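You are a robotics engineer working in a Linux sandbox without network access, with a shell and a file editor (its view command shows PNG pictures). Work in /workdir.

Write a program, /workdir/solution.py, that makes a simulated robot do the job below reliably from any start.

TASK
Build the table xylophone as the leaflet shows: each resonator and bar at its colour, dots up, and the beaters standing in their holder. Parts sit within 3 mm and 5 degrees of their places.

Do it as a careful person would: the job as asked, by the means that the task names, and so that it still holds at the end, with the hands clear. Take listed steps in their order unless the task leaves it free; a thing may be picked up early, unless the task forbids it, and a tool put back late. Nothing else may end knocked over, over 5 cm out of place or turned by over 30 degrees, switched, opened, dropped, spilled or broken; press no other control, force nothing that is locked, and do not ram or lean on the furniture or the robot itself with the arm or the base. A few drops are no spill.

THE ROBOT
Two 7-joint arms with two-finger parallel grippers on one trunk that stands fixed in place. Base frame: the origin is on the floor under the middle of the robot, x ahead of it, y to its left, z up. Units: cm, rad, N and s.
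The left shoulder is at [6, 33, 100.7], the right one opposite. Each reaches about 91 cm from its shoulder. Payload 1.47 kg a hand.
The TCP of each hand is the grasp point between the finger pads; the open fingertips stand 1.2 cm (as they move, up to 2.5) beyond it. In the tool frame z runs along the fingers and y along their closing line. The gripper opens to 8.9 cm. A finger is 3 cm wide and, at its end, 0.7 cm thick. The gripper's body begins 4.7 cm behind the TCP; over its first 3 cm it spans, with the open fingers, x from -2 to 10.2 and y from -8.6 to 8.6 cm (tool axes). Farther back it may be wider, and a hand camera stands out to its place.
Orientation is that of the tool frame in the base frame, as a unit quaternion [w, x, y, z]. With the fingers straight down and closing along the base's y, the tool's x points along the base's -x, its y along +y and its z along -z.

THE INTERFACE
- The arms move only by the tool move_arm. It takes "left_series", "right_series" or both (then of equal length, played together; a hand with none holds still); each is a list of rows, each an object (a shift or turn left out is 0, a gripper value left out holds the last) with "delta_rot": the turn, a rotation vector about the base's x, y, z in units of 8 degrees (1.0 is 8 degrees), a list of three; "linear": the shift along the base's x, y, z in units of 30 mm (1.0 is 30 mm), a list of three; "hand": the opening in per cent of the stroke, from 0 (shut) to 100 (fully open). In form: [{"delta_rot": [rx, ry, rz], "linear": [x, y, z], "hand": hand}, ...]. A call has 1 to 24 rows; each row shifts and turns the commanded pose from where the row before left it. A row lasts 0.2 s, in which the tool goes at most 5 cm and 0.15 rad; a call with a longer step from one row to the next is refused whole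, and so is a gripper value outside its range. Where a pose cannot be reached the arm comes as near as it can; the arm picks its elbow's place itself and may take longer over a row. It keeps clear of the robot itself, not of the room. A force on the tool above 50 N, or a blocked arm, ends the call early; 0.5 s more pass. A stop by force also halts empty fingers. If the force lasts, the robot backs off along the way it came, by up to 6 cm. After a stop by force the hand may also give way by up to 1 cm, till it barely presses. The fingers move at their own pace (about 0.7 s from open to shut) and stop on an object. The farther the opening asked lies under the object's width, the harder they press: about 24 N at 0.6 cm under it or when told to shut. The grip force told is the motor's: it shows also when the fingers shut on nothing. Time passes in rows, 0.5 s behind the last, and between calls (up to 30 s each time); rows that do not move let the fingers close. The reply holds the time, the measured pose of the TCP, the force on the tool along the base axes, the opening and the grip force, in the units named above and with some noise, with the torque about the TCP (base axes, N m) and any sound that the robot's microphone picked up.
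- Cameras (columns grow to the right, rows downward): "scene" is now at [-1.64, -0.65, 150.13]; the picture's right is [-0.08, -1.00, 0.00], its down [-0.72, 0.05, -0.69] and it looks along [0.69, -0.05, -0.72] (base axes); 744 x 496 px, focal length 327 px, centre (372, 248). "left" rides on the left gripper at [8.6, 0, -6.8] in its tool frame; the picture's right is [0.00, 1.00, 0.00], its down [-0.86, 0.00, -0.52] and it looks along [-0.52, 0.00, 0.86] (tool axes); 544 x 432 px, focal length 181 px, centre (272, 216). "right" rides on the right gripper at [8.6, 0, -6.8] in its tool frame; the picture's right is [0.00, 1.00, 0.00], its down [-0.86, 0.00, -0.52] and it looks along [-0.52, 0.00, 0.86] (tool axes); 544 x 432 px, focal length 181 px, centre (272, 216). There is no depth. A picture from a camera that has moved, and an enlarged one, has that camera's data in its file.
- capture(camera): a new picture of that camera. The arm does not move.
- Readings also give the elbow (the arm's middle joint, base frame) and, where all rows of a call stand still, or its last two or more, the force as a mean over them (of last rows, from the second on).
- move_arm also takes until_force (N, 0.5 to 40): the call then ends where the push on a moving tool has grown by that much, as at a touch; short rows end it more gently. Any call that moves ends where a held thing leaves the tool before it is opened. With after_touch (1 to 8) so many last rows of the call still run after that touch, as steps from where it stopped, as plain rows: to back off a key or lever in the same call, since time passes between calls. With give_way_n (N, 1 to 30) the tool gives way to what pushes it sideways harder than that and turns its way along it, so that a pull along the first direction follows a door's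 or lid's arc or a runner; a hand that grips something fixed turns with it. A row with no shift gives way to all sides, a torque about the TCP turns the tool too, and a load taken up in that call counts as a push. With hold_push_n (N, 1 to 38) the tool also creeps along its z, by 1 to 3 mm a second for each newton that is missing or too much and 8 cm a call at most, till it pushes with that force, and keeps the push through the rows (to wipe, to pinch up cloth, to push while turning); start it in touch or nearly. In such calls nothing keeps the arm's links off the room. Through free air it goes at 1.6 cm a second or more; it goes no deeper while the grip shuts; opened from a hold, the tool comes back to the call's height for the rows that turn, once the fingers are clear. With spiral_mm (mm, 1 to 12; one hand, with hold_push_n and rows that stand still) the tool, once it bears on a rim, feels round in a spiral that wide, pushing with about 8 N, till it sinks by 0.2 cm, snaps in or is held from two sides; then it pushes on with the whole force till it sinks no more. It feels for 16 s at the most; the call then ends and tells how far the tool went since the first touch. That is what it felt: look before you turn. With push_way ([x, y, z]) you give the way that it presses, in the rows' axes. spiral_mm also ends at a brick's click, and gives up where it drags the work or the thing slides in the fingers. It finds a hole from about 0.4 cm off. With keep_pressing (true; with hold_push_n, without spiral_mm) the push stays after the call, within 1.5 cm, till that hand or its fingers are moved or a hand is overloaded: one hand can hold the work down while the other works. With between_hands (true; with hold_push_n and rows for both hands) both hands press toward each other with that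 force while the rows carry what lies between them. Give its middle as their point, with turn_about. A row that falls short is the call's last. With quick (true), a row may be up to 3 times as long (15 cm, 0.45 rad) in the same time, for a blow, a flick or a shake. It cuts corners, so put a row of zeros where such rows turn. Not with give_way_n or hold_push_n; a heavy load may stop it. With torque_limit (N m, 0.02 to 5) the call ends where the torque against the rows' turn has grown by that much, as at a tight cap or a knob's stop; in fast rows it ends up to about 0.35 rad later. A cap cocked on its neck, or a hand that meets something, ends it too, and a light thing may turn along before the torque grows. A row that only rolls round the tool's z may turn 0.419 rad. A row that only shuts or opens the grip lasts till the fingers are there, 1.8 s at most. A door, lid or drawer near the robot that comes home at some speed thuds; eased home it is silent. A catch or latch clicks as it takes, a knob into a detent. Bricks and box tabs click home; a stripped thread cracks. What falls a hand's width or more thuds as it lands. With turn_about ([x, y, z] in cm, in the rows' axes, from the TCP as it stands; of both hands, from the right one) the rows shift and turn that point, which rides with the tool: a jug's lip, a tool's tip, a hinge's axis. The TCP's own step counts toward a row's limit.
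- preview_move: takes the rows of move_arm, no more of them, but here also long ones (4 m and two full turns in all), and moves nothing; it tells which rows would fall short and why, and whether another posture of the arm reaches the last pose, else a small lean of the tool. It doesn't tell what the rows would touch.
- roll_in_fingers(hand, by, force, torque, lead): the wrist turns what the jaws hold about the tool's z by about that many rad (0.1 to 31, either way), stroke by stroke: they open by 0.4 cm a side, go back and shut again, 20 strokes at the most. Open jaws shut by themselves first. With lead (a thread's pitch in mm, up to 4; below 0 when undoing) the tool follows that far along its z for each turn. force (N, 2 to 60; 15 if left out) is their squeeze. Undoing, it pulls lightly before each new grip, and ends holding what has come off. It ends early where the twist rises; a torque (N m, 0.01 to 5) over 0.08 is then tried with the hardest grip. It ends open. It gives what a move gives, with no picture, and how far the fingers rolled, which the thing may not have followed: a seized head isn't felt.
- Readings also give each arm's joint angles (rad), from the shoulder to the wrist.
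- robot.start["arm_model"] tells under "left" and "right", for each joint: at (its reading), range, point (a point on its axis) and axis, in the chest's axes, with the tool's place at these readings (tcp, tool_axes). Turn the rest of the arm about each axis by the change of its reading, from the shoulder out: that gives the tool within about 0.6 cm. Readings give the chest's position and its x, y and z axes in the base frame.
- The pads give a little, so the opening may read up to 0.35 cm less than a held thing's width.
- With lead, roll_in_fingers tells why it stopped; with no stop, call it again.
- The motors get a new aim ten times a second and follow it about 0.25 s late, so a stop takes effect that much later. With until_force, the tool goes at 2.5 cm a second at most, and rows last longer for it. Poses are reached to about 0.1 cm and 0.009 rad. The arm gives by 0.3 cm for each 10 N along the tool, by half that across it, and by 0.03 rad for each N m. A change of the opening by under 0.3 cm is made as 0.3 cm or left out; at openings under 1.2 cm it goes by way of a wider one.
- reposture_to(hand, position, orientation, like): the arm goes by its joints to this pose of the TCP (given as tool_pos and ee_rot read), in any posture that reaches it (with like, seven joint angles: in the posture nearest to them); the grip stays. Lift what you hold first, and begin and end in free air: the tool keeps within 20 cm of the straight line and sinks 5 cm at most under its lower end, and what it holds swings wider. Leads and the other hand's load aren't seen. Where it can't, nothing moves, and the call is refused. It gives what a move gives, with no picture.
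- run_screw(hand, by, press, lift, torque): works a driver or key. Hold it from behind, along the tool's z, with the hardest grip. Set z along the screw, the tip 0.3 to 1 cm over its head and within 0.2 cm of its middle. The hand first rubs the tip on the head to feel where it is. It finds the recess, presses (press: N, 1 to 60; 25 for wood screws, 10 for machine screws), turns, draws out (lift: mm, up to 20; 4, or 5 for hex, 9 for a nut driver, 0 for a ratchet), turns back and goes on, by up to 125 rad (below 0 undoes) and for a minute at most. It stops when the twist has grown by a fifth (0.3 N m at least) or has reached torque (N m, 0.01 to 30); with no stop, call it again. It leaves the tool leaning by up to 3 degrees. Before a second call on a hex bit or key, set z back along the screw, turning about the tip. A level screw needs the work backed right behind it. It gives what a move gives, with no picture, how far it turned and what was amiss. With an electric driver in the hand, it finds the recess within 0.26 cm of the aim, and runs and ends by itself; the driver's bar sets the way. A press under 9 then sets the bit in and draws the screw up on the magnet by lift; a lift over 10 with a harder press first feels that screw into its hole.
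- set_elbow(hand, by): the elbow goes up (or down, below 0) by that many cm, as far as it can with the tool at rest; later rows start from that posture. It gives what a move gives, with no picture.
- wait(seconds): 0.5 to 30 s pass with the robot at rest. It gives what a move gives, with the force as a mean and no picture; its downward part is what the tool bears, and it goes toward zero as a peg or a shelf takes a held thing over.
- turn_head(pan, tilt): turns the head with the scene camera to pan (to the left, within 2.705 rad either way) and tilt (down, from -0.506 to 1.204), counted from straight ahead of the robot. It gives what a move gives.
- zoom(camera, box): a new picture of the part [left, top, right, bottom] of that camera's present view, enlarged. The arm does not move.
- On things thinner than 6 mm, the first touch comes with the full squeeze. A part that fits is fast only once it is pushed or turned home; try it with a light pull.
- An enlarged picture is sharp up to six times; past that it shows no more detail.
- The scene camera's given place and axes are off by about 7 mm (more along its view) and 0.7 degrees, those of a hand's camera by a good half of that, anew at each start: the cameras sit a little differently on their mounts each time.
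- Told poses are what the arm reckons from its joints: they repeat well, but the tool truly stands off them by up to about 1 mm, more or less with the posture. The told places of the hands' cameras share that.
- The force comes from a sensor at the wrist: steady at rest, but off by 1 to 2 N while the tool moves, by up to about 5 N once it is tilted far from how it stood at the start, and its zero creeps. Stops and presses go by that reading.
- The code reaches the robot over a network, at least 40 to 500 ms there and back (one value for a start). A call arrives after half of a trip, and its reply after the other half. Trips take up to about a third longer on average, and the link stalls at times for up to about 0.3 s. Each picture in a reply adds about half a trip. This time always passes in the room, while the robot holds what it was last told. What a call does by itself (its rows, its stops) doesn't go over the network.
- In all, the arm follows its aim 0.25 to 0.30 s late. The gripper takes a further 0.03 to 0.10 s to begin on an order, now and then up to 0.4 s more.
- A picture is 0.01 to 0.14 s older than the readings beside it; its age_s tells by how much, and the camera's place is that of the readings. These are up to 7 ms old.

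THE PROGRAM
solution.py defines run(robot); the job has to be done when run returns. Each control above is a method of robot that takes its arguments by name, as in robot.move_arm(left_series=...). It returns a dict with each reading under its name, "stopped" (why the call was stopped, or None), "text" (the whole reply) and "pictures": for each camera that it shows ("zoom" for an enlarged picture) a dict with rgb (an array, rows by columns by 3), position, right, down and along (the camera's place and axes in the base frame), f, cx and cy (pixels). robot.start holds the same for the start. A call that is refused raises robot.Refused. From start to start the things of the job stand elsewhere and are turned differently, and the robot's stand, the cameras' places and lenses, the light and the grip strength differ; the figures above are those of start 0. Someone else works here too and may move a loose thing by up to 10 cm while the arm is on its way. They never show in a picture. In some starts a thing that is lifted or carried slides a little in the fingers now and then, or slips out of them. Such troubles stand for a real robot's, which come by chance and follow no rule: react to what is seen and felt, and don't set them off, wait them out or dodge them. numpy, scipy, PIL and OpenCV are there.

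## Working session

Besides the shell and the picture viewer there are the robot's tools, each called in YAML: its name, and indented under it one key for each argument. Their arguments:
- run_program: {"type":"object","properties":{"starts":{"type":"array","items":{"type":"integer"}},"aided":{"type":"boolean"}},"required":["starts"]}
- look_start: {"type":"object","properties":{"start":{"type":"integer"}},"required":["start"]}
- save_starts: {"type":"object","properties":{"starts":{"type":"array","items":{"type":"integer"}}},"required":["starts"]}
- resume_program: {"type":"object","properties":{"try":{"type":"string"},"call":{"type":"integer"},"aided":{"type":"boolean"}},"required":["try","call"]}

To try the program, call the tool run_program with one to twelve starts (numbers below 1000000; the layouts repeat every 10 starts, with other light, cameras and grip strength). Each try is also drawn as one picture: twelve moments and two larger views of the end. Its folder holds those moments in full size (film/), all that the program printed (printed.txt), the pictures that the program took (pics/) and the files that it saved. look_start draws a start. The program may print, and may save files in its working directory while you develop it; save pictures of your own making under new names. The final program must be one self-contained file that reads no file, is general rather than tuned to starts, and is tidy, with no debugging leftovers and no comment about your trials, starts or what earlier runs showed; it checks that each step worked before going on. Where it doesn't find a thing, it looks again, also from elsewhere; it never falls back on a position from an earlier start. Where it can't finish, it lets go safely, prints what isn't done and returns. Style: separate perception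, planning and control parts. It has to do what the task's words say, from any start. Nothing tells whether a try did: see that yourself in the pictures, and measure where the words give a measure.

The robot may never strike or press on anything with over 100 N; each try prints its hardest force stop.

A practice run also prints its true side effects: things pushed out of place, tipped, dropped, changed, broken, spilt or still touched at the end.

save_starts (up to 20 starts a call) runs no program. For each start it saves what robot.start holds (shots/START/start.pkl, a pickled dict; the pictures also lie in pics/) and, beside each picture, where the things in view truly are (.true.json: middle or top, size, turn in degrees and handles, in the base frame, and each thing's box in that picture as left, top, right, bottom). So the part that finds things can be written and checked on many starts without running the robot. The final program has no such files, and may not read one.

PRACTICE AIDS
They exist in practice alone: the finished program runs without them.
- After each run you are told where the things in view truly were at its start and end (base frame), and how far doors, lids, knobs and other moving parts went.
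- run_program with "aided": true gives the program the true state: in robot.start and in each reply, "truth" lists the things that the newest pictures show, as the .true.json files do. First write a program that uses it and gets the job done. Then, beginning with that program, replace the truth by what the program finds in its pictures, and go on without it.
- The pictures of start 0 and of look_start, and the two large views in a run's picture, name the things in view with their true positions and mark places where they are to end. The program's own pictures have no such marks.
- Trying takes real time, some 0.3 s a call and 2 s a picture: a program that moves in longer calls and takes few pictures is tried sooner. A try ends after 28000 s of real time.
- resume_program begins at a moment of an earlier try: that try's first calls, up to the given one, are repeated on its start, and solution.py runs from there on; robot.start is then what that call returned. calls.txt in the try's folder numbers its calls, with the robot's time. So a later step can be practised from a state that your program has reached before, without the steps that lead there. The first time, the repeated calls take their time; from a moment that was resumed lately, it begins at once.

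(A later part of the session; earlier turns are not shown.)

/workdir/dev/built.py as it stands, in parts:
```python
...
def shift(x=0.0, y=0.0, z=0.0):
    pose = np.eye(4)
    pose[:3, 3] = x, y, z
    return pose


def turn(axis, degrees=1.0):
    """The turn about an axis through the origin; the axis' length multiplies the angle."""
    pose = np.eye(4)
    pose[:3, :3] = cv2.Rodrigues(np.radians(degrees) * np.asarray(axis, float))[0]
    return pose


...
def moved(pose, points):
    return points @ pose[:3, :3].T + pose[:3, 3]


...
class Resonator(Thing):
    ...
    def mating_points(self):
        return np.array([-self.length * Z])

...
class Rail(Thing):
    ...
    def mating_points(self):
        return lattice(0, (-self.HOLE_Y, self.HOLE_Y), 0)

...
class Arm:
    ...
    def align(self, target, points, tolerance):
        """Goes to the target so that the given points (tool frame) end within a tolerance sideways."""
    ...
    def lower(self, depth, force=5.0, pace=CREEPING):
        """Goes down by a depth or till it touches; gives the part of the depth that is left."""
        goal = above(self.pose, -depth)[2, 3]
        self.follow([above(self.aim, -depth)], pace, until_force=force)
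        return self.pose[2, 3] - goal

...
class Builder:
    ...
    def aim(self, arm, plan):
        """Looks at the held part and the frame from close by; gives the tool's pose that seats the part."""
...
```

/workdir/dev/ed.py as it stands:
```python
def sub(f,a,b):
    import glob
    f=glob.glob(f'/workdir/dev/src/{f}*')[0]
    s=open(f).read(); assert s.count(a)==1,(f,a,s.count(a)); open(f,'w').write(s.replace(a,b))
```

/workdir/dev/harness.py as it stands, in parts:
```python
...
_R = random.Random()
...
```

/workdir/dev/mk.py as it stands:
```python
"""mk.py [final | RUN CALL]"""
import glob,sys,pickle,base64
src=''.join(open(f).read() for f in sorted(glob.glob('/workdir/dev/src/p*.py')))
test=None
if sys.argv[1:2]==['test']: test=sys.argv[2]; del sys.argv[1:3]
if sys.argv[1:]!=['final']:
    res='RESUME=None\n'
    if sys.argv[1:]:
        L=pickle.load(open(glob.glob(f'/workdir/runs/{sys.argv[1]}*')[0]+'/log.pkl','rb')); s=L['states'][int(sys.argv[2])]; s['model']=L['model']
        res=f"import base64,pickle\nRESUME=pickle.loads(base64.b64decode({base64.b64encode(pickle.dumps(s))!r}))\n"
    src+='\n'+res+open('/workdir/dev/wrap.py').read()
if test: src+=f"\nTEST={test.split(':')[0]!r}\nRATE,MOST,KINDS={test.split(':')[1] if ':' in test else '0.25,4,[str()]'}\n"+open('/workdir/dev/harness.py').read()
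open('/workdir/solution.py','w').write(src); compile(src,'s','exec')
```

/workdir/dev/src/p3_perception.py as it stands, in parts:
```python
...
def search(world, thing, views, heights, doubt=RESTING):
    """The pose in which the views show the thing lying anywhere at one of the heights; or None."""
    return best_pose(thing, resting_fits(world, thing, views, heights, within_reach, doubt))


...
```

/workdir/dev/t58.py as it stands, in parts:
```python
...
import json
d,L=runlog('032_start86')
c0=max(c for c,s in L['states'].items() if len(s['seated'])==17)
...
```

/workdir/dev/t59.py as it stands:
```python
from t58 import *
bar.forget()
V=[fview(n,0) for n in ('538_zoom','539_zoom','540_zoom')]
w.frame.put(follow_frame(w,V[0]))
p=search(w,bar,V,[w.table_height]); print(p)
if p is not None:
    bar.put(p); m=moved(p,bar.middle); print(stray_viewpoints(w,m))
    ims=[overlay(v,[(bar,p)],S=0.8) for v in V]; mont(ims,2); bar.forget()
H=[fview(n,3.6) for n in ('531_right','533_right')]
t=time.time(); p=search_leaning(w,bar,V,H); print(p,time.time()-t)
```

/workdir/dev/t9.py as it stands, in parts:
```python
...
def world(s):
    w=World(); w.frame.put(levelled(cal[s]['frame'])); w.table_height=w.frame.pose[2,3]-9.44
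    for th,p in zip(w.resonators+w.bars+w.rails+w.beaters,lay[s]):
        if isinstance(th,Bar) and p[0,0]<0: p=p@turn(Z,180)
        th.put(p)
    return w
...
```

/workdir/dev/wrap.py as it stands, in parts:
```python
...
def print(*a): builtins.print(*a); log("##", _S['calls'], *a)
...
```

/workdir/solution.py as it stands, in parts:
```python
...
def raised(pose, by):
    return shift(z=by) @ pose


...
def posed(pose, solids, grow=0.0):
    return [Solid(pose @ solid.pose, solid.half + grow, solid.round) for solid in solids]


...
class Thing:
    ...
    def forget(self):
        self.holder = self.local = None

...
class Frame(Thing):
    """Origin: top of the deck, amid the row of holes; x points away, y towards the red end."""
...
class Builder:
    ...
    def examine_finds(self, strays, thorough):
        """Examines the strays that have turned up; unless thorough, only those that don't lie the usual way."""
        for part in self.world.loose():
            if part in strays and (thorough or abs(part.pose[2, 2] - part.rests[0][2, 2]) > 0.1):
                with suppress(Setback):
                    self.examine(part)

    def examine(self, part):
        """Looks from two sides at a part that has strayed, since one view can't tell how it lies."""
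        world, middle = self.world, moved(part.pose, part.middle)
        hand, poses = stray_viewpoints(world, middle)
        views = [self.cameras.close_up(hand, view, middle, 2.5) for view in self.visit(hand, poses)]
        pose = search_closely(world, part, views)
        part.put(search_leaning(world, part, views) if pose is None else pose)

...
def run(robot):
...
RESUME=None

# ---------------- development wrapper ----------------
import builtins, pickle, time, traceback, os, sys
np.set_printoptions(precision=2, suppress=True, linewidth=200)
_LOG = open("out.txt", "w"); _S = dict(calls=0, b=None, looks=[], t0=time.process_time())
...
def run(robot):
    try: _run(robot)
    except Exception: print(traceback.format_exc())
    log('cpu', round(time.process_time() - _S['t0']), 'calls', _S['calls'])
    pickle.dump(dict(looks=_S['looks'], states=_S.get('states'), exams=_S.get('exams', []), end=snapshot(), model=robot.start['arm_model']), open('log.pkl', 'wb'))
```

```bash
cd /workdir/dev; export OMP_NUM_THREADS=1; PYTHONPATH=. python3 - <<'E'
from ed import sub
sub('p3','''        others += posed(world.frame.pose, world.frame.leaflet_space)
''','''        others += posed(raised(world.frame.pose, -Frame.HEIGHT), world.frame.leaflet_space)
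''')
sub('p3','''"""Narrows a region to the spots that no other known thing fills or hides."""''','''"""Narrows a region to the spots that neither another known thing nor the leaflet fills or hides."""''')
sub('p6','''self.examine_finds(strays, thorough=bool(due))''','''self.examine_finds(strays, thorough=bool(due), doubted=due)''')
sub('p6','''    def examine_finds(self, strays, thorough):
        """Examines the strays that have turned up; unless thorough, only those that don't lie the usual way."""
''','''    def examine_finds(self, strays, thorough, doubted=()):
        """Examines the strays that have turned up; unless thorough, only those that don't lie the usual way.

        A doubted part that can't be examined counts as lost again.
        """
''')
sub('p6','''                with suppress(Setback):
                    self.examine(part)
''','''                try:
                    self.examine(part)
                except Setback:
                    if part in doubted:
                        part.forget()
''')
E
python3 t59.py; python3 - <<'E'
import pickle,base64,subprocess
subprocess.run(['python3','mk.py','032_start86','454'])
s=open('/workdir/solution.py').read()
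s=s.replace("\n\n# ---------------- development wrapper","\nRESUME['parked']={'left':True,'right':False}; RESUME['call']=482; RESUME['things'][18]=(None,None)\n\n# ---------------- development wrapper")
assert "RESUME['call']=482" in s
open('/workdir/solution.py','w').write(s)
E
```

```text
None
[[  0.98  -0.02   0.19  79.32]
 [  0.01   1.     0.02 -13.04]
 [ -0.19  -0.02   0.98  88.26]
 [  0.     0.     0.     1.  ]] 82.83104228973389
```

resume_program:
  try: "031_start86"
  call: 482

```text
start 86: the program ran to its end; ended at 985 s after 132 calls; force stops 1, the hardest at 50 N; side effects: none; picture: runs/033_start86/film.png
truly, at the start (base frame, cm): xylophone frame middle [78.8, -0.6, 79.4], turned -88.0 degrees; pin rail middle [56.4, 2.7, 76.0], turned -89.0 degrees; pin rail middle [61.3, -0.1, 76.0], turned -91.0 degrees; red resonator middle [56.9, -31.1, 78.1], turned 91.0 degrees; red dot bar middle [75.8, 27.1, 74.7], turned -88.0 degrees; orange resonator middle [60.2, 31.4, 77.6], turned 93.0 degrees; orange dot bar middle [76.6, -38.6, 74.7], turned -90.0 degrees; yellow resonator middle [71.1, -53.0, 77.2], turned 75.0 degrees; yellow dot bar middle [75.8, 38.1, 74.7], turned -82.0 degrees; green resonator middle [58.8, 44.5, 77.1], turned 100.0 degrees; green dot bar middle [78.0, -26.4, 74.7], turned -93.0 degrees; teal resonator middle [56.2, -20.4, 76.7], turned 108.0 degrees; teal dot bar middle [77.8, -44.7, 74.7], turned -84.0 degrees; blue resonator middle [61.3, 39.1, 76.4], turned 85.0 degrees; blue dot bar middle [75.0, 32.1, 74.7], turned -90.0 degrees; purple resonator middle [65.1, -45.1, 76.2], turned 78.0 degrees
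truly, at the end (base frame, cm): xylophone frame middle [78.8, -0.6, 79.4], turned -88.0 degrees; pin rail middle [74.0, 1.2, 85.4], turned -85.0 degrees; pin rail middle [83.4, 1.5, 85.4], turned -91.0 degrees; red resonator middle [78.3, 15.9, 80.7], turned 125.0 degrees; red dot bar middle [78.2, 16.0, 86.2], turned -89.0 degrees; orange resonator middle [78.4, 11.7, 81.2], turned 90.0 degrees; orange dot bar middle [78.3, 11.9, 86.2], turned -88.0 degrees; yellow resonator middle [78.5, 7.5, 81.6], turned 138.0 degrees; yellow dot bar middle [78.6, 7.7, 86.2], turned -89.0 degrees; green resonator middle [78.8, 3.4, 81.7], turned 60.0 degrees; green dot bar middle [78.6, 3.5, 86.2], turned -88.0 degrees; teal dot bar middle [78.6, -0.7, 86.2], turned -88.0 degrees; blue dot bar middle [78.9, -4.9, 86.2], turned -88.0 degrees; purple resonator middle [79.0, -9.3, 82.6], turned 111.0 degrees; purple dot bar middle [78.9, -9.1, 86.2], turned -88.0 degrees; pink resonator middle [79.1, -13.4, 82.8], turned 75.0 degrees
Trying again: things aren't where they were.
The xylophone is built.
```

```bash
cd /workdir/dev; sed -n '1,/beater 1 [lr]/p' ../runs/033_start86/out.txt | cut -c1-200 | tail -90; grep -n "50 N\|stopped" ../runs/033_start86/out.txt | cut -c1-250
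```

```text
== 482 cpu2 beater 1 left c0.7/0.0 STAGE pick [ 59.6  -23.37  77.12] az-60.6 p41.9 r0.2 o3.2 place [ 64.4  -23.5   77.29] az-40.0 p42.0 r0.0
 483 t793 move r n9 [ 59.97 -13.03 106.15] az1.1 p57.4 r-0.1 w3.6 F[-0.2, 0.5, 0.7]   
 484 t797 repo r n0 [ 37.96 -56.02 107.98] az0.1 p44.9 r-0.1 w3.6 F[0.1, 0.5, 1.1]   
 485 t800 repo l n0 [ 59.58 -23.35 106.17] az-60.7 p42.0 r0.2 w3.6 F[-1.5, -0.6, 0.9]   
 486 t802 move l n9 [ 59.61 -23.42  86.03] az-60.7 p41.9 r0.3 w3.2 F[-0.7, -0.6, 0.0]   
 487 look left
       follow_loose beater 1 [  2.68   1.26  -0.01  -0.25   0.73 -19.93] s0.74 n93
## 487 Trying again: things aren't where they were.
 488 t805 move l n10 [ 59.58 -23.48 106.11] az-60.8 p42.0 r0.4 w3.2 F[-1.1, -0.7, 0.1]   
 489 t808 repo l n0 [ 37.98  56.03 107.99] az0.1 p45.2 r0.1 w3.2 F[-1.0, -0.6, 0.2]   
 491 look scene
 492 look scene
 493 look scene
 494 look scene
       follow_frame frame [ 0.26  0.06 -0.03 -0.56 -0.12 -0.39] s0.66 n1157
 496 look scene
 497 look scene
 498 look scene
 499 look scene
 501 look scene
 502 look scene
 503 look scene
 504 look scene
== 504 cpu8 beater 1 left c0.8/0.0 STAGE pick [ 59.89 -23.18  77.15] az-80.2 p41.9 r0.0 o3.2 place [ 64.4  -23.5   77.29] az-40.0 p42.0 r0.0
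34: 512 t835 move l n11 [ 59.9  -23.12  76.9 ] az-80.9 p42.1 r0.2 w3.2 F[-0.9, -0.3, 0.7] G stopped in row 11 (left hand): the force on the tool changed by as much as was asked; the commanded pose now lies on the row's line, as far along as t 
42: 519 t846 move l n13 [ 64.41 -23.49  76.88] az-40.3 p42.1 r0.1 w0.76 F[-1.0, -0.9, 1.0] G stopped in row 12 (left hand): the force on the tool changed by as much as was asked; the commanded pose now lies on the row's line, as far along as t 
78: 551 t889 move r n11 [ 64.53 -23.37  76.94] az-40.4 p42.0 r0.0 w3.2 F[-0.2, 0.1, 1.8] G stopped in row 8 (right hand): the force on the tool changed by as much as was asked; the commanded pose now lies on the row's line, as far along as t 
115: 577 t936 move r n11 [59.9  23.3  76.95] az80.4 p41.9 r-0.1 w3.17 F[-0.3, 0.3, 1.4] G stopped in row 9 (right hand): the force on the tool changed by as much as was asked; the commanded pose now lies on the row's line, as far along as t 
131: 588 t954 move r n24 [ 74.14 -20.41  92.23] az16.6 p47.5 r-0.1 w0.76 F[-0.1, 0.2, 2.0] G stopped in row 7 (right hand): the force on the tool changed by as much as was asked; the commanded pose now lies on the row's line, as far along as t 
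145: 596 t961 move r n24 [ 74.13 -20.16  92.2 ] az16.6 p47.9 r0.1 w0.76 F[0.2, 0.4, 1.7] G stopped in row 6 (right hand): the force on the tool changed by as much as was asked; the commanded pose now lies on the row's line, as far along as t 
160: 605 t973 move r n24 [ 74.41 -20.13  89.5 ] az16.7 p48.0 r0.0 w0.76 F[-0.8, 0.5, 0.8] G stopped in row 19 (right hand): the force on the tool changed by as much as was asked; the commanded pose now lies on the row's line, as far along as  
```

```bash
cd /workdir/dev; grep -nE '^(==|##|--)' ../runs/033_start86/out.txt | cut -c1-200; sed -n '46,70p' ../runs/033_start86/out.txt | cut -c1-160; tail -22 ../runs/033_start86/out.txt | cut -c1-150; awk '{print}' ../runs/033_start86/out.txt | grep -n "F\[" | python3 -c "
import sys,re
for l in sys.stdin:
    f=eval(re.search(r'F(\[.*?\])',l)[1])
    if max(map(abs,f))>3: print(l[:200])"
```

```text
1:== 482 cpu2 beater 1 left c0.7/0.0 STAGE pick [ 59.6  -23.37  77.12] az-60.6 p41.9 r0.2 o3.2 place [ 64.4  -23.5   77.29] az-40.0 p42.0 r0.0
8:## 487 Trying again: things aren't where they were.
24:== 504 cpu8 beater 1 left c0.8/0.0 STAGE pick [ 59.89 -23.18  77.15] az-80.2 p41.9 r0.0 o3.2 place [ 64.4  -23.5   77.29] az-40.0 p42.0 r0.0
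67:== 542 cpu13 beater 1 right c1.3/0.0  pick [ 64.45 -23.58  77.11] az-40.3 p41.9 r-0.1 o3.2 place [ 80.79 -20.    87.78] az16.3 p45.4 r-0.5
104:== 568 cpu14 beater 2 right c1.1/0.0  pick [59.92 23.32 77.14] az80.0 p42.0 r-0.3 o3.2 place [ 73.68 -20.46  87.48] az16.5 p46.1 r-0.1
183:## 614 The xylophone is built.
       follow_loose beater 1 [ 0.08 -0.04 -0.07  0.04  0.07 -0.37] s0.88 n122
 523 t852 move l n12 [ 60.01 -23.48 106.17] az-40.0 p42.3 r0.1 w3.17 F[-0.8, -0.8, 0.5]   
 524 t855 repo l n0 [ 37.97  56.05 108.01] az0.0 p45.0 r0.0 w3.17 F[-0.7, -0.9, 0.3]   
 526 look scene
 527 look scene
 528 look scene
 529 look scene
       follow_frame frame [ 0.04 -0.   -0.05 -0.63 -0.1   0.02] s0.67 n1185
 531 look scene
 532 look scene
 533 look scene
 534 look scene
 536 look scene
 537 look scene
 538 look scene
 539 look scene
 540 t868 repo r n0 [ 59.97 -13.08 106.14] az-0.1 p50.1 r0.2 w3.6 F[-0.4, 0.3, 0.7]   
 541 t870 move r n5 [ 71.31 -13.11  99.12] az0.1 p50.1 r0.1 w8.87 F[-0.2, 0.4, 0.7]   
 542 look right
       follow_frame frame [-0.28  0.01  0.2  -0.62  0.33  0.56] s0.60 n811
       seated_pose pink bar [ 0.15  0.15  0.01 -0.   -0.   -2.6 ] s0.52 n64
== 542 cpu13 beater 1 right c1.3/0.0  pick [ 64.45 -23.58  77.11] az-40.3 p41.9 r-0.1 o3.2 place [ 80.79 -20.    87.78] az16.3 p45.4 r-0.5
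 543 t874 move r n9 [ 59.98 -13.15 106.17] az-0.1 p50.1 r0.2 w8.87 F[0.0, 0.6, 1.3]   
 544 t878 repo r n0 [ 59.95 -23.62 106.13] az-40.4 p42.0 r0.0 w8.87 F[0.3, 0.0, 0.4]   
 545 t880 move r n9 [ 64.49 -23.49  86.08] az-40.4 p42.0 r0.0 w3.2 F[-0.3, 0.2, 1.2]   
 607 t974 move r n1 [ 74.45 -20.15  89.55] az16.7 p48.0 r0.0 w3.17 F[-0.1, 0.5, 1.2]   
 608 t976 move r n5 [ 74.46 -20.2   94.53] az16.7 p47.8 r0.1 w3.17 F[-0.3, 0.5, 0.9]   
 609 look right
       follow_frame frame [-0.17 -0.06  0.08 -0.1  -0.1  -0.02] s0.77 n423
       seated_pose beater 2 [0.44 0.07 0.   0.3  0.08 0.  ]
 610 t979 move r n10 [ 60.05 -20.17 106.19] az16.5 p47.8 r-0.1 w3.17 F[0.2, 0.3, 1.0]   
 611 t984 repo r n0 [ 38.03 -56.01 107.97] az0.3 p45.1 r-0.2 w3.17 F[-0.3, 0.4, 1.4]   
 613 look scene
 614 look scene
       follow_frame frame [ 0.14  0.19  0.   -0.56 -0.15 -0.67] s0.65 n1186
       seated_pose red bar [ 0.12 -0.04  0.01  0.03 -0.04 -0.66] s0.94 n194
       seated_pose orange bar [ 0.08  0.02  0.01  0.03 -0.07  0.32] s0.96 n200
       seated_pose yellow bar [ 0.18 -0.04  0.01 -0.   -0.02 -0.11] s0.92 n163
       seated_pose green bar [ 0.06 -0.03  0.01  0.01 -0.01  0.32] s0.92 n169
       seated_pose teal bar [-0.01 -0.04  0.    0.04  0.01  0.27] s0.91 n161
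       seated_pose blue bar [ 0.08 -0.04  0.    0.01  0.04  0.21] s0.88 n143
       seated_pose purple bar [-0.03 -0.07 -0.    0.03  0.1   0.36] s0.94 n144
       seated_pose pink bar [ 0.01 -0.16 -0.01  0.01  0.08  1.72] s0.93 n142
       seated_pose beater 1 [-0.22 -0.16 -0.05  0.55 -0.73 -0.06]
       seated_pose beater 2 [ 0.32 -0.41 -0.37  1.02  1.92 -0.14]
## 614 The xylophone is built.
cpu 17 calls 614
```

View /workdir/runs/033_start86/film.png

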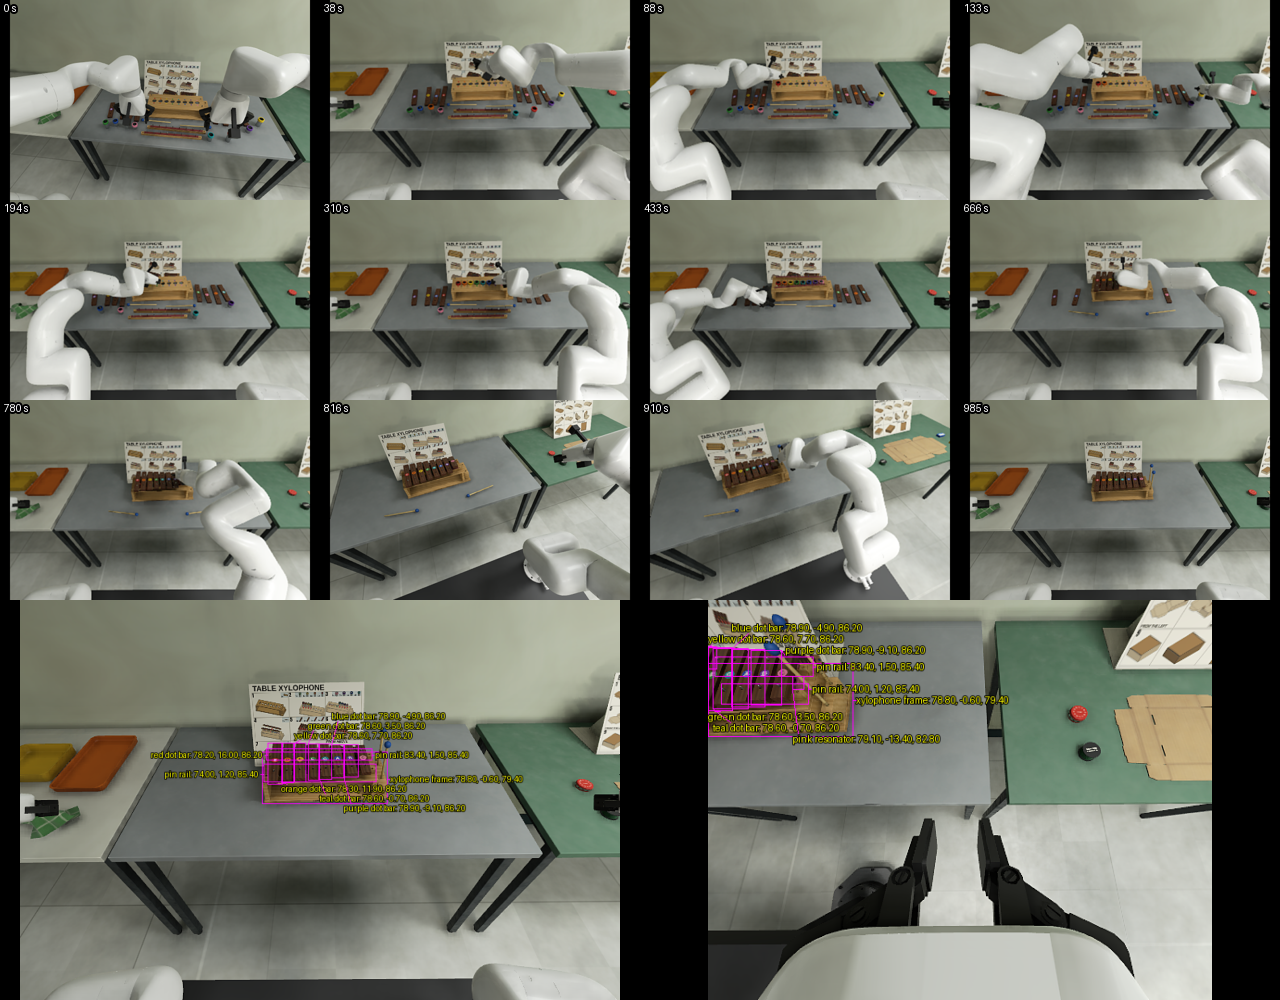

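```bash
cd /workdir/dev; cat >> harness.py <<'E'
_insert = Builder.insert; _cocked = set()
def insert(self, arm, plan):
    part = plan.part
    if TEST == 'cock' and part.name not in _cocked and any(k in part.name for k in KINDS) and _R.random() < RATE:
        _cocked.add(part.name); seated = self.aim(arm, plan); seat = seated @ part.local
        P = moved(seat, part.mating_points()); hole = P[_R.randrange(len(P))]
        off = shift(*hole) @ turn(Z, _R.choice((-1, 1)) * np.degrees(0.3 / np.ptp(P, axis=0).max())) @ shift(*-hole) if len(P) > 1 else shift(0.6)
        arm.align(off @ raised(seated, part.entry + 0.45), moved(part.local, part.mating_points()), 0.07)
        left = arm.lower(1.0, 3.0); print('COCKED', part.name, left, hole)
        return plan.grasp.openings[-1]
    return _insert(self, arm, plan)
Builder.insert = insert
E
python3 mk.py test "cock:0.45,4,['bar']"
```

```text
(no output)
```

run_program:
  starts: [86,71,74,79]

```text
start 86: the program ran to its end; ended at 1016 s after 585 calls; force stops 0; side effects: none; picture: runs/034_start86/film.png
truly, at the start (base frame, cm): xylophone frame middle [78.8, -0.6, 79.4], turned -88.0 degrees; pin rail middle [56.4, 2.7, 76.0], turned -89.0 degrees; pin rail middle [61.3, -0.1, 76.0], turned -91.0 degrees; red resonator middle [56.9, -31.1, 78.1], turned 91.0 degrees; red dot bar middle [75.8, 27.1, 74.7], turned -88.0 degrees; orange resonator middle [60.2, 31.4, 77.6], turned 93.0 degrees; orange dot bar middle [76.6, -38.6, 74.7], turned -90.0 degrees; yellow resonator middle [71.1, -53.0, 77.2], turned 75.0 degrees; yellow dot bar middle [75.8, 38.1, 74.7], turned -82.0 degrees; green resonator middle [58.8, 44.5, 77.1], turned 100.0 degrees; green dot bar middle [78.0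, -26.4, 74.7], turned -93.0 degrees; teal resonator middle [56.2, -20.4, 76.7], turned 108.0 degrees; teal dot bar middle [77.8, -44.7, 74.7], turned -84.0 degrees; blue resonator middle [61.3, 39.1, 76.4], turned 85.0 degrees; blue dot bar middle [75.0, 32.1, 74.7], turned -90.0 degrees; purple resonator middle [65.1, -45.1, 76.2], turned 78.0 degrees
truly, at the end (base frame, cm): xylophone frame middle [78.8, -0.6, 79.4], turned -88.0 degrees; pin rail middle [83.4, 1.4, 85.4], turned -91.0 degrees; pin rail middle [73.9, 1.2, 85.4], turned -85.0 degrees; red resonator middle [78.2, 16.0, 80.7], turned 107.0 degrees; red dot bar middle [78.2, 16.0, 86.2], turned -89.0 degrees; orange resonator middle [78.4, 11.7, 81.2], turned 65.0 degrees; orange dot bar middle [78.3, 11.9, 86.2], turned -88.0 degrees; yellow resonator middle [78.6, 7.6, 81.6], turned 128.0 degrees; yellow dot bar middle [78.5, 7.6, 86.2], turned -88.0 degrees; green dot bar middle [78.7, 3.3, 86.2], turned -88.0 degrees; teal resonator middle [78.8, -0.8, 82.1], turned 132.0 degrees; teal dot bar middle [78.6, -1.5, 87.3], turned -96.0 degrees; blue resonator middle [79.0, -5.1, 82.4], turned 53.0 degrees; blue dot bar middle [78.9, -7.5, 87.1], turned 92.0 degrees; purple resonator middle [79.0, -9.2, 82.6], turned 116.0 degrees; purple dot bar middle [74.6, 47.5, 74.7], turned -78.0 degrees
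Trying again: the left arm didn't get through: stopped in row 3 (left hand): the held thing left the tool; the commanded pose is now the measured one.
COCKED orange bar 0.010000000000005116 [73.06 11.73 85.39]
Trying again: the left arm didn't get through: stopped in row 3 (left hand): the held thing left the tool; the commanded pose is now the measured one.
COCKED teal bar 0.11000000000001364 [74.14 -0.8  85.49]
COCKED blue bar 1.0 [83.26 -4.83 85.26]
Trying again: the blue bar isn't in its seat.
STUCK no way was found for the blue bar and the purple bar
Traceback (most recent call last):
  File "solution.py", line 2257, in run
    try: _run(robot)
         ~~~~^^^^^^^
  File "solution.py", line 2173, in run
    builder.build()
    ~~~~~~~~~~~~~^^
  File "solution.py", line 2165, in build
    self.inspect()
    ~~~~~~~~~~~~^^
  File "solution.py", line 1926, in inspect
    del world.seated[part]
        ~~~~~~~~~~~~^^^^^^
KeyError: <<run_path>.Bar object at 0x7f74c0d35c70>

start 71: the program ran to its end; ended at 3118 s after 1480 calls; force stops 0; side effects: none; picture: runs/034_start71/film.png
truly, at the start (base frame, cm): xylophone frame middle [82.3, 0.8, 79.4], turned -92.0 degrees; pin rail middle [54.9, 1.2, 76.0], turned -88.0 degrees; pin rail middle [59.8, -0.3, 76.0], turned -93.0 degrees; red resonator middle [59.1, -32.1, 78.1], turned 69.0 degrees; red dot bar middle [74.0, 26.7, 74.7], turned -91.0 degrees; orange resonator middle [55.2, 31.7, 77.6], turned 94.0 degrees; orange dot bar middle [74.2, -38.2, 74.7], turned -98.0 degrees; yellow resonator middle [53.8, -44.4, 77.2], turned 98.0 degrees; yellow dot bar middle [75.9, 38.4, 74.7], turned -96.0 degrees; green resonator middle [58.2, 46.2, 77.1], turned 126.0 degrees; green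 dot bar middle [79.3, -25.8, 74.7], turned -94.0 degrees; teal resonator middle [65.1, -26.8, 76.7], turned 73.0 degrees; teal dot bar middle [76.4, -49.0, 74.7], turned -63.0 degrees; blue resonator middle [62.1, 33.8, 76.4], turned 55.0 degrees; blue dot bar middle [76.1, 32.0, 74.7], turned -90.0 degrees; purple resonator middle [57.0, -38.5, 76.2], turned 109.0 degrees
truly, at the end (base frame, cm): xylophone frame middle [82.3, 0.8, 79.4], turned -92.0 degrees; pin rail middle [87.0, 2.5, 85.4], turned -95.0 degrees; pin rail middle [77.6, 2.9, 85.4], turned -89.0 degrees; red resonator middle [82.9, 17.4, 80.7], turned 91.0 degrees; red dot bar middle [83.0, 17.3, 86.2], turned -92.0 degrees; orange resonator middle [82.9, 13.2, 81.2], turned 97.0 degrees; orange dot bar middle [83.0, 12.0, 86.2], turned -80.0 degrees; yellow resonator middle [82.6, 8.9, 81.6], turned 144.0 degrees; yellow dot bar middle [65.1, -24.1, 74.7], turned -135.0 degrees; green resonator middle [82.4, 4.7, 81.7], turned 95.0 degrees; green dot bar middle [82.4, 4.7, 86.2], turned -93.0 degrees; teal resonator middle [82.2, 0.5, 82.1], turned 93.0 degrees; teal dot bar middle [82.2, -0.5, 86.2], turned -105.0 degrees; blue resonator middle [82.1, -3.7, 82.4], turned 36.0 degrees; blue dot bar middle [82.0, -4.9, 87.1], turned 24.0 degrees; purple resonator middle [81.9, -7.8, 82.6], turned 169.0 degrees
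Trying again: the right arm didn't get through: stopped in row 5 (right hand): the held thing left the tool; the commanded pose is now the measured one.
Trying again: the right arm didn't get through: out of reach.
Trying again: the right arm didn't get through: stopped in row 1 (right hand): the held thing left the tool; the commanded pose is now the measured one.
COCKED orange bar 0.6700000000000017 [88.02 12.92 85.23]
COCKED yellow bar 0.45999999999999375 [87.58  8.67 85.35]
Trying again: the yellow bar isn't in its seat.
COCKED green bar 0.4700000000000131 [87.25  4.54 85.24]
Trying again: things aren't where they were.
STUCK no way was found for the yellow bar
COCKED teal bar 0.29999999999999716 [77.65  0.77 85.23]
Trying again: the blue bar doesn't go in.
Trying again: the blue bar doesn't go in.
Trying again: the blue bar doesn't go in.
Trying again: the blue bar doesn't go in.
COCKED blue bar 0.47999999999998977 [86.46 -4.01 85.28]
Trying again: the blue bar isn't in its seat.
Trying again: the frame isn't where it was.
Trying again: the frame isn't where it was.
COCKED purple bar 0.46999999999999886 [86.12 -8.24 85.32]
STUCK no way was found for the blue bar
Traceback (most recent call last):
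  File "solution.py", line 2257, in run
    try: _run(robot)
         ~~~~^^^^^^^
  File "solution.py", line 2173, in run
    builder.build()
    ~~~~~~~~~~~~~^^
  File "solution.py", line 2165, in build
    self.inspect()
    ~~~~~~~~~~~~^^
  File "solution.py", line 1926, in inspect
    del world.seated[part]
        ~~~~~~~~~~~~^^^^^^
KeyError: <<run_path>.Bar object at 0x7f59d24e6710>

start 74: the program ran to its end; ended at 1026 s after 557 calls; force stops 0; side effects: none; picture: runs/034_start74/film.png
truly, at the start (base frame, cm): xylophone frame middle [83.5, 0.2, 79.4], turned -91.0 degrees; pin rail middle [54.2, -10.5, 76.0], turned -89.0 degrees; pin rail middle [60.0, 0.9, 76.0], turned -86.0 degrees; red resonator middle [57.8, -32.8, 78.1], turned 89.0 degrees; red dot bar middle [75.0, 25.9, 74.7], turned -92.0 degrees; orange resonator middle [52.7, 26.6, 77.6], turned 96.0 degrees; orange dot bar middle [73.2, -39.0, 74.7], turned -87.0 degrees; yellow resonator middle [53.4, -45.1, 77.2], turned 85.0 degrees; yellow dot bar middle [79.2, 39.1, 74.7], turned -90.0 degrees; green resonator middle [53.0, 41.0, 77.1], turned 95.0 degrees; green dot bar middle [73.2, -26.5, 74.7], turned -93.0 degrees; teal resonator middle [59.6, -22.0, 76.7], turned 102.0 degrees; teal dot bar middle [70.7, -47.4, 74.7], turned -75.0 degrees; blue resonator middle [60.4, 33.9, 76.4], turned 74.0 degrees; blue dot bar middle [73.1, 31.4, 74.7], turned -92.0 degrees; purple resonator middle [58.7, -42.3, 76.2], turned 83.0 degrees
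truly, at the end (base frame, cm): xylophone frame middle [83.5, 0.2, 79.4], turned -91.0 degrees; pin rail middle [88.2, 1.9, 85.4], turned -94.0 degrees; pin rail middle [78.7, 2.1, 85.4], turned -88.0 degrees; red resonator middle [83.9, 16.7, 80.7], turned 110.0 degrees; red dot bar middle [83.9, 16.8, 86.2], turned -91.0 degrees; orange resonator middle [83.7, 12.6, 81.2], turned 94.0 degrees; orange dot bar middle [83.8, 12.5, 86.2], turned -91.0 degrees; yellow dot bar middle [83.7, 8.2, 86.2], turned -91.0 degrees; green resonator middle [83.6, 4.0, 81.7], turned 52.0 degrees; green dot bar middle [83.4, 4.2, 86.2], turned -91.0 degrees; teal resonator middle [83.4, -0.2, 82.1], turned 117.0 degrees; teal dot bar middle [83.4, 0.0, 86.2], turned -91.0 degrees; blue dot bar middle [83.3, -4.3, 86.2], turned -91.0 degrees; purple resonator middle [83.3, -8.5, 82.6], turned 122.0 degrees; purple dot bar middle [83.1, -8.4, 86.2], turned -91.0 degrees; pink resonator middle [83.2, -12.7, 82.8], turned 84.0 degrees
COCKED green bar 0.4299999999999926 [88.36  4.02 85.3 ]
Trying again: the green bar isn't in its seat.
COCKED purple bar 0.3999999999999915 [87.45 -8.52 85.42]
The xylophone is built.

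start 79: the program ran to its end; ended at 1117 s after 646 calls; force stops 0; side effects: none; picture: runs/034_start79/film.png
truly, at the start (base frame, cm): xylophone frame middle [82.7, 0.5, 79.4], turned -80.0 degrees; pin rail middle [53.9, 0.5, 76.0], turned -83.0 degrees; pin rail middle [60.4, -3.9, 76.0], turned -91.0 degrees; red resonator middle [56.9, -31.4, 78.1], turned 105.0 degrees; red dot bar middle [75.0, 25.9, 74.7], turned -90.0 degrees; orange resonator middle [56.5, 33.0, 77.6], turned 82.0 degrees; orange dot bar middle [74.2, -38.6, 74.7], turned -85.0 degrees; yellow resonator middle [54.2, -44.8, 77.2], turned 79.0 degrees; yellow dot bar middle [76.0, 38.2, 74.7], turned -93.0 degrees; green resonator middle [63.0, 31.0, 77.1], turned 91.0 degrees; green dot bar middle [73.7, -26.1, 74.7], turned -84.0 degrees; teal resonator middle [54.5, -22.7, 76.7], turned 70.0 degrees; teal dot bar middle [73.6, -48.2, 74.7], turned -82.0 degrees; blue resonator middle [53.3, 39.3, 76.4], turned 93.0 degrees; blue dot bar middle [75.9, 32.0, 74.7], turned -86.0 degrees; purple resonator middle [53.5, -37.8, 76.2], turned 115.0 degrees
truly, at the end (base frame, cm): xylophone frame middle [82.7, 0.5, 79.4], turned -80.0 degrees; pin rail middle [87.1, 3.0, 85.4], turned -83.0 degrees; pin rail middle [77.7, 1.5, 85.4], turned -77.0 degrees; red resonator middle [79.9, 16.8, 80.7], turned 127.0 degrees; red dot bar middle [79.8, 16.8, 86.2], turned -80.0 degrees; orange dot bar middle [80.6, 12.7, 86.2], turned -80.0 degrees; yellow dot bar middle [81.2, 8.6, 86.2], turned -80.0 degrees; green resonator middle [82.1, 4.3, 81.7], turned 77.0 degrees; green dot bar middle [82.0, 4.3, 86.2], turned -80.0 degrees; teal resonator middle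 [82.8, 0.2, 82.1], turned 68.0 degrees; teal dot bar middle [82.7, 0.3, 86.2], turned -80.0 degrees; blue resonator middle [83.6, -4.0, 82.4], turned 70.0 degrees; blue dot bar middle [83.4, -3.8, 86.2], turned -80.0 degrees; purple resonator middle [84.3, -8.0, 82.6], turned 147.0 degrees; purple dot bar middle [84.1, -8.0, 86.2], turned -80.0 degrees; pink resonator middle [84.9, -12.3, 82.8], turned 60.0 degrees
COCKED teal bar 0.05000000000001137 [87.29  1.2  85.47]
COCKED purple bar 0.13000000000000966 [80.04 -8.63 85.61]
Trying again: the purple bar isn't in its seat.
COCKED pink bar 0.1700000000000017 [ 80.94 -12.66  85.61]
STUCK no way was found for the pink bar
Traceback (most recent call last):
  File "solution.py", line 2257, in run
    try: _run(robot)
         ~~~~^^^^^^^
  File "solution.py", line 2173, in run
    builder.build()
    ~~~~~~~~~~~~~^^
  File "solution.py", line 2165, in build
    self.inspect()
    ~~~~~~~~~~~~^^
  File "solution.py", line 1926, in inspect
    del world.seated[part]
        ~~~~~~~~~~~~^^^^^^
KeyError: <<run_path>.Bar object at 0x7fc1dfc94490>
```

```bash
cd /workdir/dev; for s in 86 71 74 79; do echo "--- $s"; awk '/COCKED/{print; f=1; next} f&&/look/{c=$1} f&&/seated_pose/{print c, $0} /^==/{f=0}' ../runs/034_start$s/out.txt | cut -c1-130 | head -24; done; echo; cat ../runs/0{28,29,30}*/out.txt | python3 -c "
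import sys,re,numpy as np
np.set_printoptions(precision=2,suppress=True)
D={}
for l in sys.stdin:
    m=re.match(r' *\d+ look (\w+)',l)
    if m: cam=m[1]=='scene'
    m=re.match(r' +seated_pose (\w+ )?(bar|rail|resonator).*s([\d.]+) n(\d+)',l)
    if m: D.setdefault((m[2],cam),[]).append((float(m[3]),int(m[4])))
for k,v in D.items(): print(k,len(v),np.percentile(v,[0,1,5,50],axis=0).T.tolist())"
```

```text
--- 86
## 340 COCKED orange bar 0.010000000000005116 [73.06 11.73 85.39]
343        seated_pose orange bar [-0.05  0.03  0.05  0.01 -0.02 -1.45] s0.83 n144
## 425 COCKED teal bar 0.11000000000001364 [74.14 -0.8  85.49]
428        seated_pose teal bar [-0.16 -0.06  0.03  0.    0.01 -1.12] s0.66 n77
## 448 COCKED blue bar 1.0 [83.26 -4.83 85.26]
451        seated_pose blue bar [-0.03  0.34 -0.01  0.    0.   -0.71] s0.47 n47
453        seated_pose blue bar [-0.11  0.35 -0.    0.    0.   -1.01] s0.43 n44
473        seated_pose blue bar [-0.14  0.19  0.01 -0.   -0.01  3.41] s0.37 n34
--- 71
## 470 COCKED orange bar 0.6700000000000017 [88.02 12.92 85.23]
473        seated_pose orange bar [-0.21 -0.05 -0.01 -0.    0.02  1.49] s0.49 n77
## 490 COCKED yellow bar 0.45999999999999375 [87.58  8.67 85.35]
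493        seated_pose yellow bar [ 0.27 -0.34  0.02 -0.    0.03  2.24] s0.60 n84
495        seated_pose yellow bar [ 0.24 -0.35  0.03 -0.   -0.01  2.58] s0.69 n112
515        seated_pose yellow bar [ 0.06 -0.06  0.01  0.   -0.01  0.5 ] s0.41 n57
## 550 COCKED green bar 0.4700000000000131 [87.25  4.54 85.24]
553        seated_pose green bar [-0.25  0.03 -0.    0.    0.01  0.93] s0.54 n87
## 630 COCKED teal bar 0.29999999999999716 [77.65  0.77 85.23]
633        seated_pose teal bar [-0.2  -0.11  0.02  0.    0.02 -1.61] s0.62 n76
## 1105 COCKED blue bar 0.47999999999998977 [86.46 -4.01 85.28]
1108        seated_pose blue bar [-0.13 -0.29 -0.    0.    0.   -1.86] s0.43 n52
1110        seated_pose blue bar [-0.17 -0.27  0.01  0.   -0.01 -1.87] s0.42 n50
1130        seated_pose blue bar [-0.15 -0.26 -0.01 -0.    0.02 -1.83] s0.41 n47
## 1284 COCKED purple bar 0.46999999999999886 [86.12 -8.24 85.32]
1287        seated_pose purple bar [-0.15 -0.03  0.07 -0.01 -0.03  0.14] s0.92 n157
1307        seated_pose blue bar [-0.21 -0.19 -0.    0.   -0.    0.32] s0.29 n22
--- 74
## 351 COCKED green bar 0.4299999999999926 [88.36  4.02 85.3 ]
354        seated_pose green bar [ 0.45 -0.02  0.01  0.    0.01  1.3 ] s0.66 n91
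356        seated_pose green bar [ 0.37 -0.05  0.01  0.    0.    1.36] s0.65 n84
376        seated_pose green bar [ 0.11 -0.04  0.   -0.    0.02  1.33] s0.55 n84
## 474 COCKED purple bar 0.3999999999999915 [87.45 -8.52 85.42]
477        seated_pose purple bar [ 0.03  0.21 -0.01  0.    0.03 -1.98] s0.38 n54
479        seated_pose purple bar [ 0.11  0.23 -0.01  0.    0.04 -1.95] s0.45 n65
--- 79
## 383 COCKED teal bar 0.05000000000001137 [87.29  1.2  85.47]
386        seated_pose teal bar [ 0.04 -0.18  0.03  0.    0.    1.56] s0.94 n152
## 427 COCKED purple bar 0.13000000000000966 [80.04 -8.63 85.61]
430        seated_pose purple bar [ 0.    0.22  0.04  0.   -0.01  4.83] s0.61 n91
432        seated_pose purple bar [-0.02  0.2   0.04 -0.   -0.    4.35] s0.57 n84
452        seated_pose purple bar [ 0.01  0.17  0.03 -0.01 -0.01  3.9 ] s0.55 n74
## 529 COCKED pink bar 0.1700000000000017 [ 80.94 -12.66  85.61]
532        seated_pose pink bar [-0.14  0.19  0.02  0.   -0.01  3.23] s0.61 n63

('resonator', False) 242 [[0.02, 0.2801000000000001, 0.7205, 0.93], [2.0, 28.42000000000001, 74.05, 94.0]]
('rail', False) 58 [[0.46, 0.49420000000000003, 0.604, 0.73], [86.0, 88.85, 106.7, 129.0]]
('bar', False) 232 [[0.59, 0.7731, 0.85, 0.93], [87.0, 113.24, 124.0, 149.0]]
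('bar', True) 224 [[0.72, 0.7892, 0.85, 0.91], [101.0, 122.46, 135.3, 170.0]]
```

```bash
cd /workdir/dev; for s in 74 79; do echo "--- $s"; awk '/COCKED/{f=1} f' ../runs/034_start$s/out.txt | grep -E '^(==|##|--)|pink bar \[' | cut -c1-170; done; grep -E '^(==|##|--)' ../runs/034_start71/out.txt | sed -n '1,22p' | grep -B1 -A3 "out of reach" | cut -c1-200
```

```text
--- 74
## 351 COCKED green bar 0.4299999999999926 [88.36  4.02 85.3 ]
## 356 Trying again: the green bar isn't in its seat.
== 376 cpu39 orange bar right c0.5/0.0 STAGE pick [ 71.99 -39.19  76.94] az3.1 p55.8 r-0.0 o4.5 place [ 61.34 -23.69  77.15] az-15.0 p56.0 r0.0
== 394 cpu39 orange bar left c0.7/0.0  pick [ 61.36 -23.6   77.02] az-15.1 p56.0 r-0.0 o4.5 place [82.56 12.62 88.56] az-1.2 p56.0 r-0.1
== 418 cpu41 teal bar right c0.8/0.0  pick [ 69.64 -47.87  76.95] az15.8 p55.9 r-0.1 o4.5 place [82.22 -0.06 88.48] az-0.9 p56.3 r-0.4
== 438 cpu42 blue bar left c0.7/0.1  pick [70.48 31.59 77.  ] az-2.0 p55.9 r0.0 o4.5 place [80.66 -4.24 88.5 ] az-0.8 p55.8 r-0.3
== 458 cpu43 purple bar left c1.2/0.4  pick [66.22 45.43 77.02] az15.2 p55.9 r0.0 o4.5 place [79.06 -8.31 88.58] az-1.0 p56.0 r-0.3
## 474 COCKED purple bar 0.3999999999999915 [87.45 -8.52 85.42]
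== 479 cpu45 pink bar right c0.5/0.0  pick [ 75.51 -32.83  76.92] az0.1 p55.9 r0.0 o4.5 place [ 81.97 -12.59  88.62] az-1.1 p56.1 r-0.2
       follow_loose pink bar [ 0.   -0.17  0.06 -0.   -0.   -0.01] s0.85 n154
       follow_loose pink bar [ 0.01 -0.02  0.04 -0.   -0.    0.02] s0.96 n166
       follow_held pink bar [0.01 0.03 0.03 0.01 0.05 0.06] s0.79 n77
       follow_held pink bar [ 0.01 -0.01  0.05  0.01  0.37 -0.05] s0.82 n87
       follow_held pink bar [0.   0.06 0.06 0.03 0.49 0.1 ] s0.89 n93
       seated_pose pink bar [-0.   -0.05  0.01  0.    0.01 -0.41] s0.82 n116
== 501 cpu46 beater 1 right c1.0/0.0  pick [61.78 11.56 76.91] az40.4 p41.9 r0.3 o3.2 place [ 84.38 -19.39  87.29] az6.5 p46.0 r0.1
== 527 cpu47 beater 2 right c1.0/0.0  pick [61.87 -0.61 76.93] az39.8 p42.0 r0.4 o3.2 place [ 77.13 -19.51  87.42] az14.3 p45.7 r-0.1
       seated_pose pink bar [ 0.09 -0.03  0.01 -0.   -0.1  -0.42] s0.85 n140
## 557 The xylophone is built.
--- 79
## 383 COCKED teal bar 0.05000000000001137 [87.29  1.2  85.47]
== 386 cpu31 blue bar left c1.1/0.1  pick [73.27 31.97 77.18] az4.5 p55.9 r-0.0 o4.5 place [80.8  -4.21 88.74] az9.8 p56.0 r0.2
== 409 cpu33 purple bar left c2.5/0.6  pick [69.83 51.09 76.96] az-28.6 p62.1 r0.1 o4.5 place [79.82 -8.65 88.62] az9.4 p62.1 r0.3
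## 427 COCKED purple bar 0.13000000000000966 [80.04 -8.63 85.61]
## 432 Trying again: the purple bar isn't in its seat.
-- 478 exam purple bar [83.89 -7.56 88.21] z[-0.2   0.07  0.98] -> [84.04 -7.53 87.97] z[-0.21  0.07  0.98] LEAN 1s
== 478 cpu148 purple bar right c2.0/1.1 STAGE pick [80.48 -8.24 89.27] az7.7 p49.0 r6.7 o3.6 place [60.15 21.65 77.58] az45.0 p38.0 r0.0
== 495 cpu148 purple bar right c0.5/0.0  pick [61.64 23.25 77.21] az44.8 p56.0 r-0.0 o4.5 place [82.95 -7.95 88.89] az9.5 p56.0 r0.5
== 513 cpu149 pink bar right c0.5/0.0  pick [ 69.71 -31.93  77.12] az-0.9 p55.9 r0.0 o4.5 place [ 83.68 -12.21  88.9 ] az9.5 p55.8 r0.4
       follow_loose pink bar [ 0.13 -0.01 -0.    0.   -0.   -0.48] s1.00 n174
       follow_loose pink bar [-0.03 -0.    0.03  0.   -0.    0.04] s0.98 n161
       follow_held pink bar [ 0.08  0.02 -0.05  0.06 -0.37 -0.02] s0.82 n87
       follow_held pink bar [ 0.04  0.05 -0.05  0.01 -0.01 -0.06] s0.83 n85
## 529 COCKED pink bar 0.1700000000000017 [ 80.94 -12.66  85.61]
       seated_pose pink bar [-0.14  0.19  0.02  0.   -0.01  3.23] s0.61 n63
== 532 cpu151 beater 1 right c1.1/0.0  pick [59.55  5.57 77.06] az40.7 p41.9 r-0.3 o3.2 place [ 87.36 -18.02  87.55] az10.1 p45.7 r-0.2
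== 557 cpu155 beater 2 right c1.1/0.0  pick [ 61.74 -18.24  77.1 ] az19.7 p41.9 r0.3 o3.2 place [ 80.26 -19.34  87.49] az9.8 p46.0 r-0.2
       seated_pose pink bar [ 0.2  -0.27  0.01 -0.01 -0.01  0.23] s0.52 n67
       seated_pose pink bar [ 0.01  0.22  0.03 -0.01  0.01  3.58] s0.63 n89
       seated_pose pink bar [ 0.01  0.27  0.03 -0.    0.01  3.96] s0.61 n80
-- 636 exam pink bar [ 84.63 -11.66  88.23] z[-0.22  0.14  0.97] -> [ 84.76 -11.62  88.  ] z[-0.22  0.14  0.97] LEAN 1s
## 643 STUCK no way was found for the pink bar
       seated_pose pink bar [ 0.14 -0.33  0.    0.   -0.01  0.14] s0.57 n76
## 646 Traceback (most recent call last):
== 190 cpu22 purple resonator right c1.2/0.2  pick [ 58.58 -46.42  77.05] az13.7 p25.4 r-0.0 o5.0 place [80.83 -8.48 86.24] az37.6 p57.9 r-0.1
## 214 Trying again: the right arm didn't get through: out of reach.
-- 260 exam purple resonator [84.07 -7.99 85.55] z[ 0.78 -0.03  0.62] -> [83.95 -8.   85.5 ] z[ 0.86 -0.04  0.51] LEAN 0s
== 260 cpu46 purple resonator right c2.6/0.6 STAGE pick [82.1  -8.45 86.58] az12.0 p65.9 r-13.5 o5.0 place [ 57.37 -29.28  77.64] az100.0 p40.0 r0.0
== 277 cpu47 purple resonator right c1.4/0.3  pick [ 57.37 -27.02  77.24] az-82.0 p17.3 r-0.2 o5.0 place [80.72 -8.63 85.98] az37.5 p65.9 r0.0
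```

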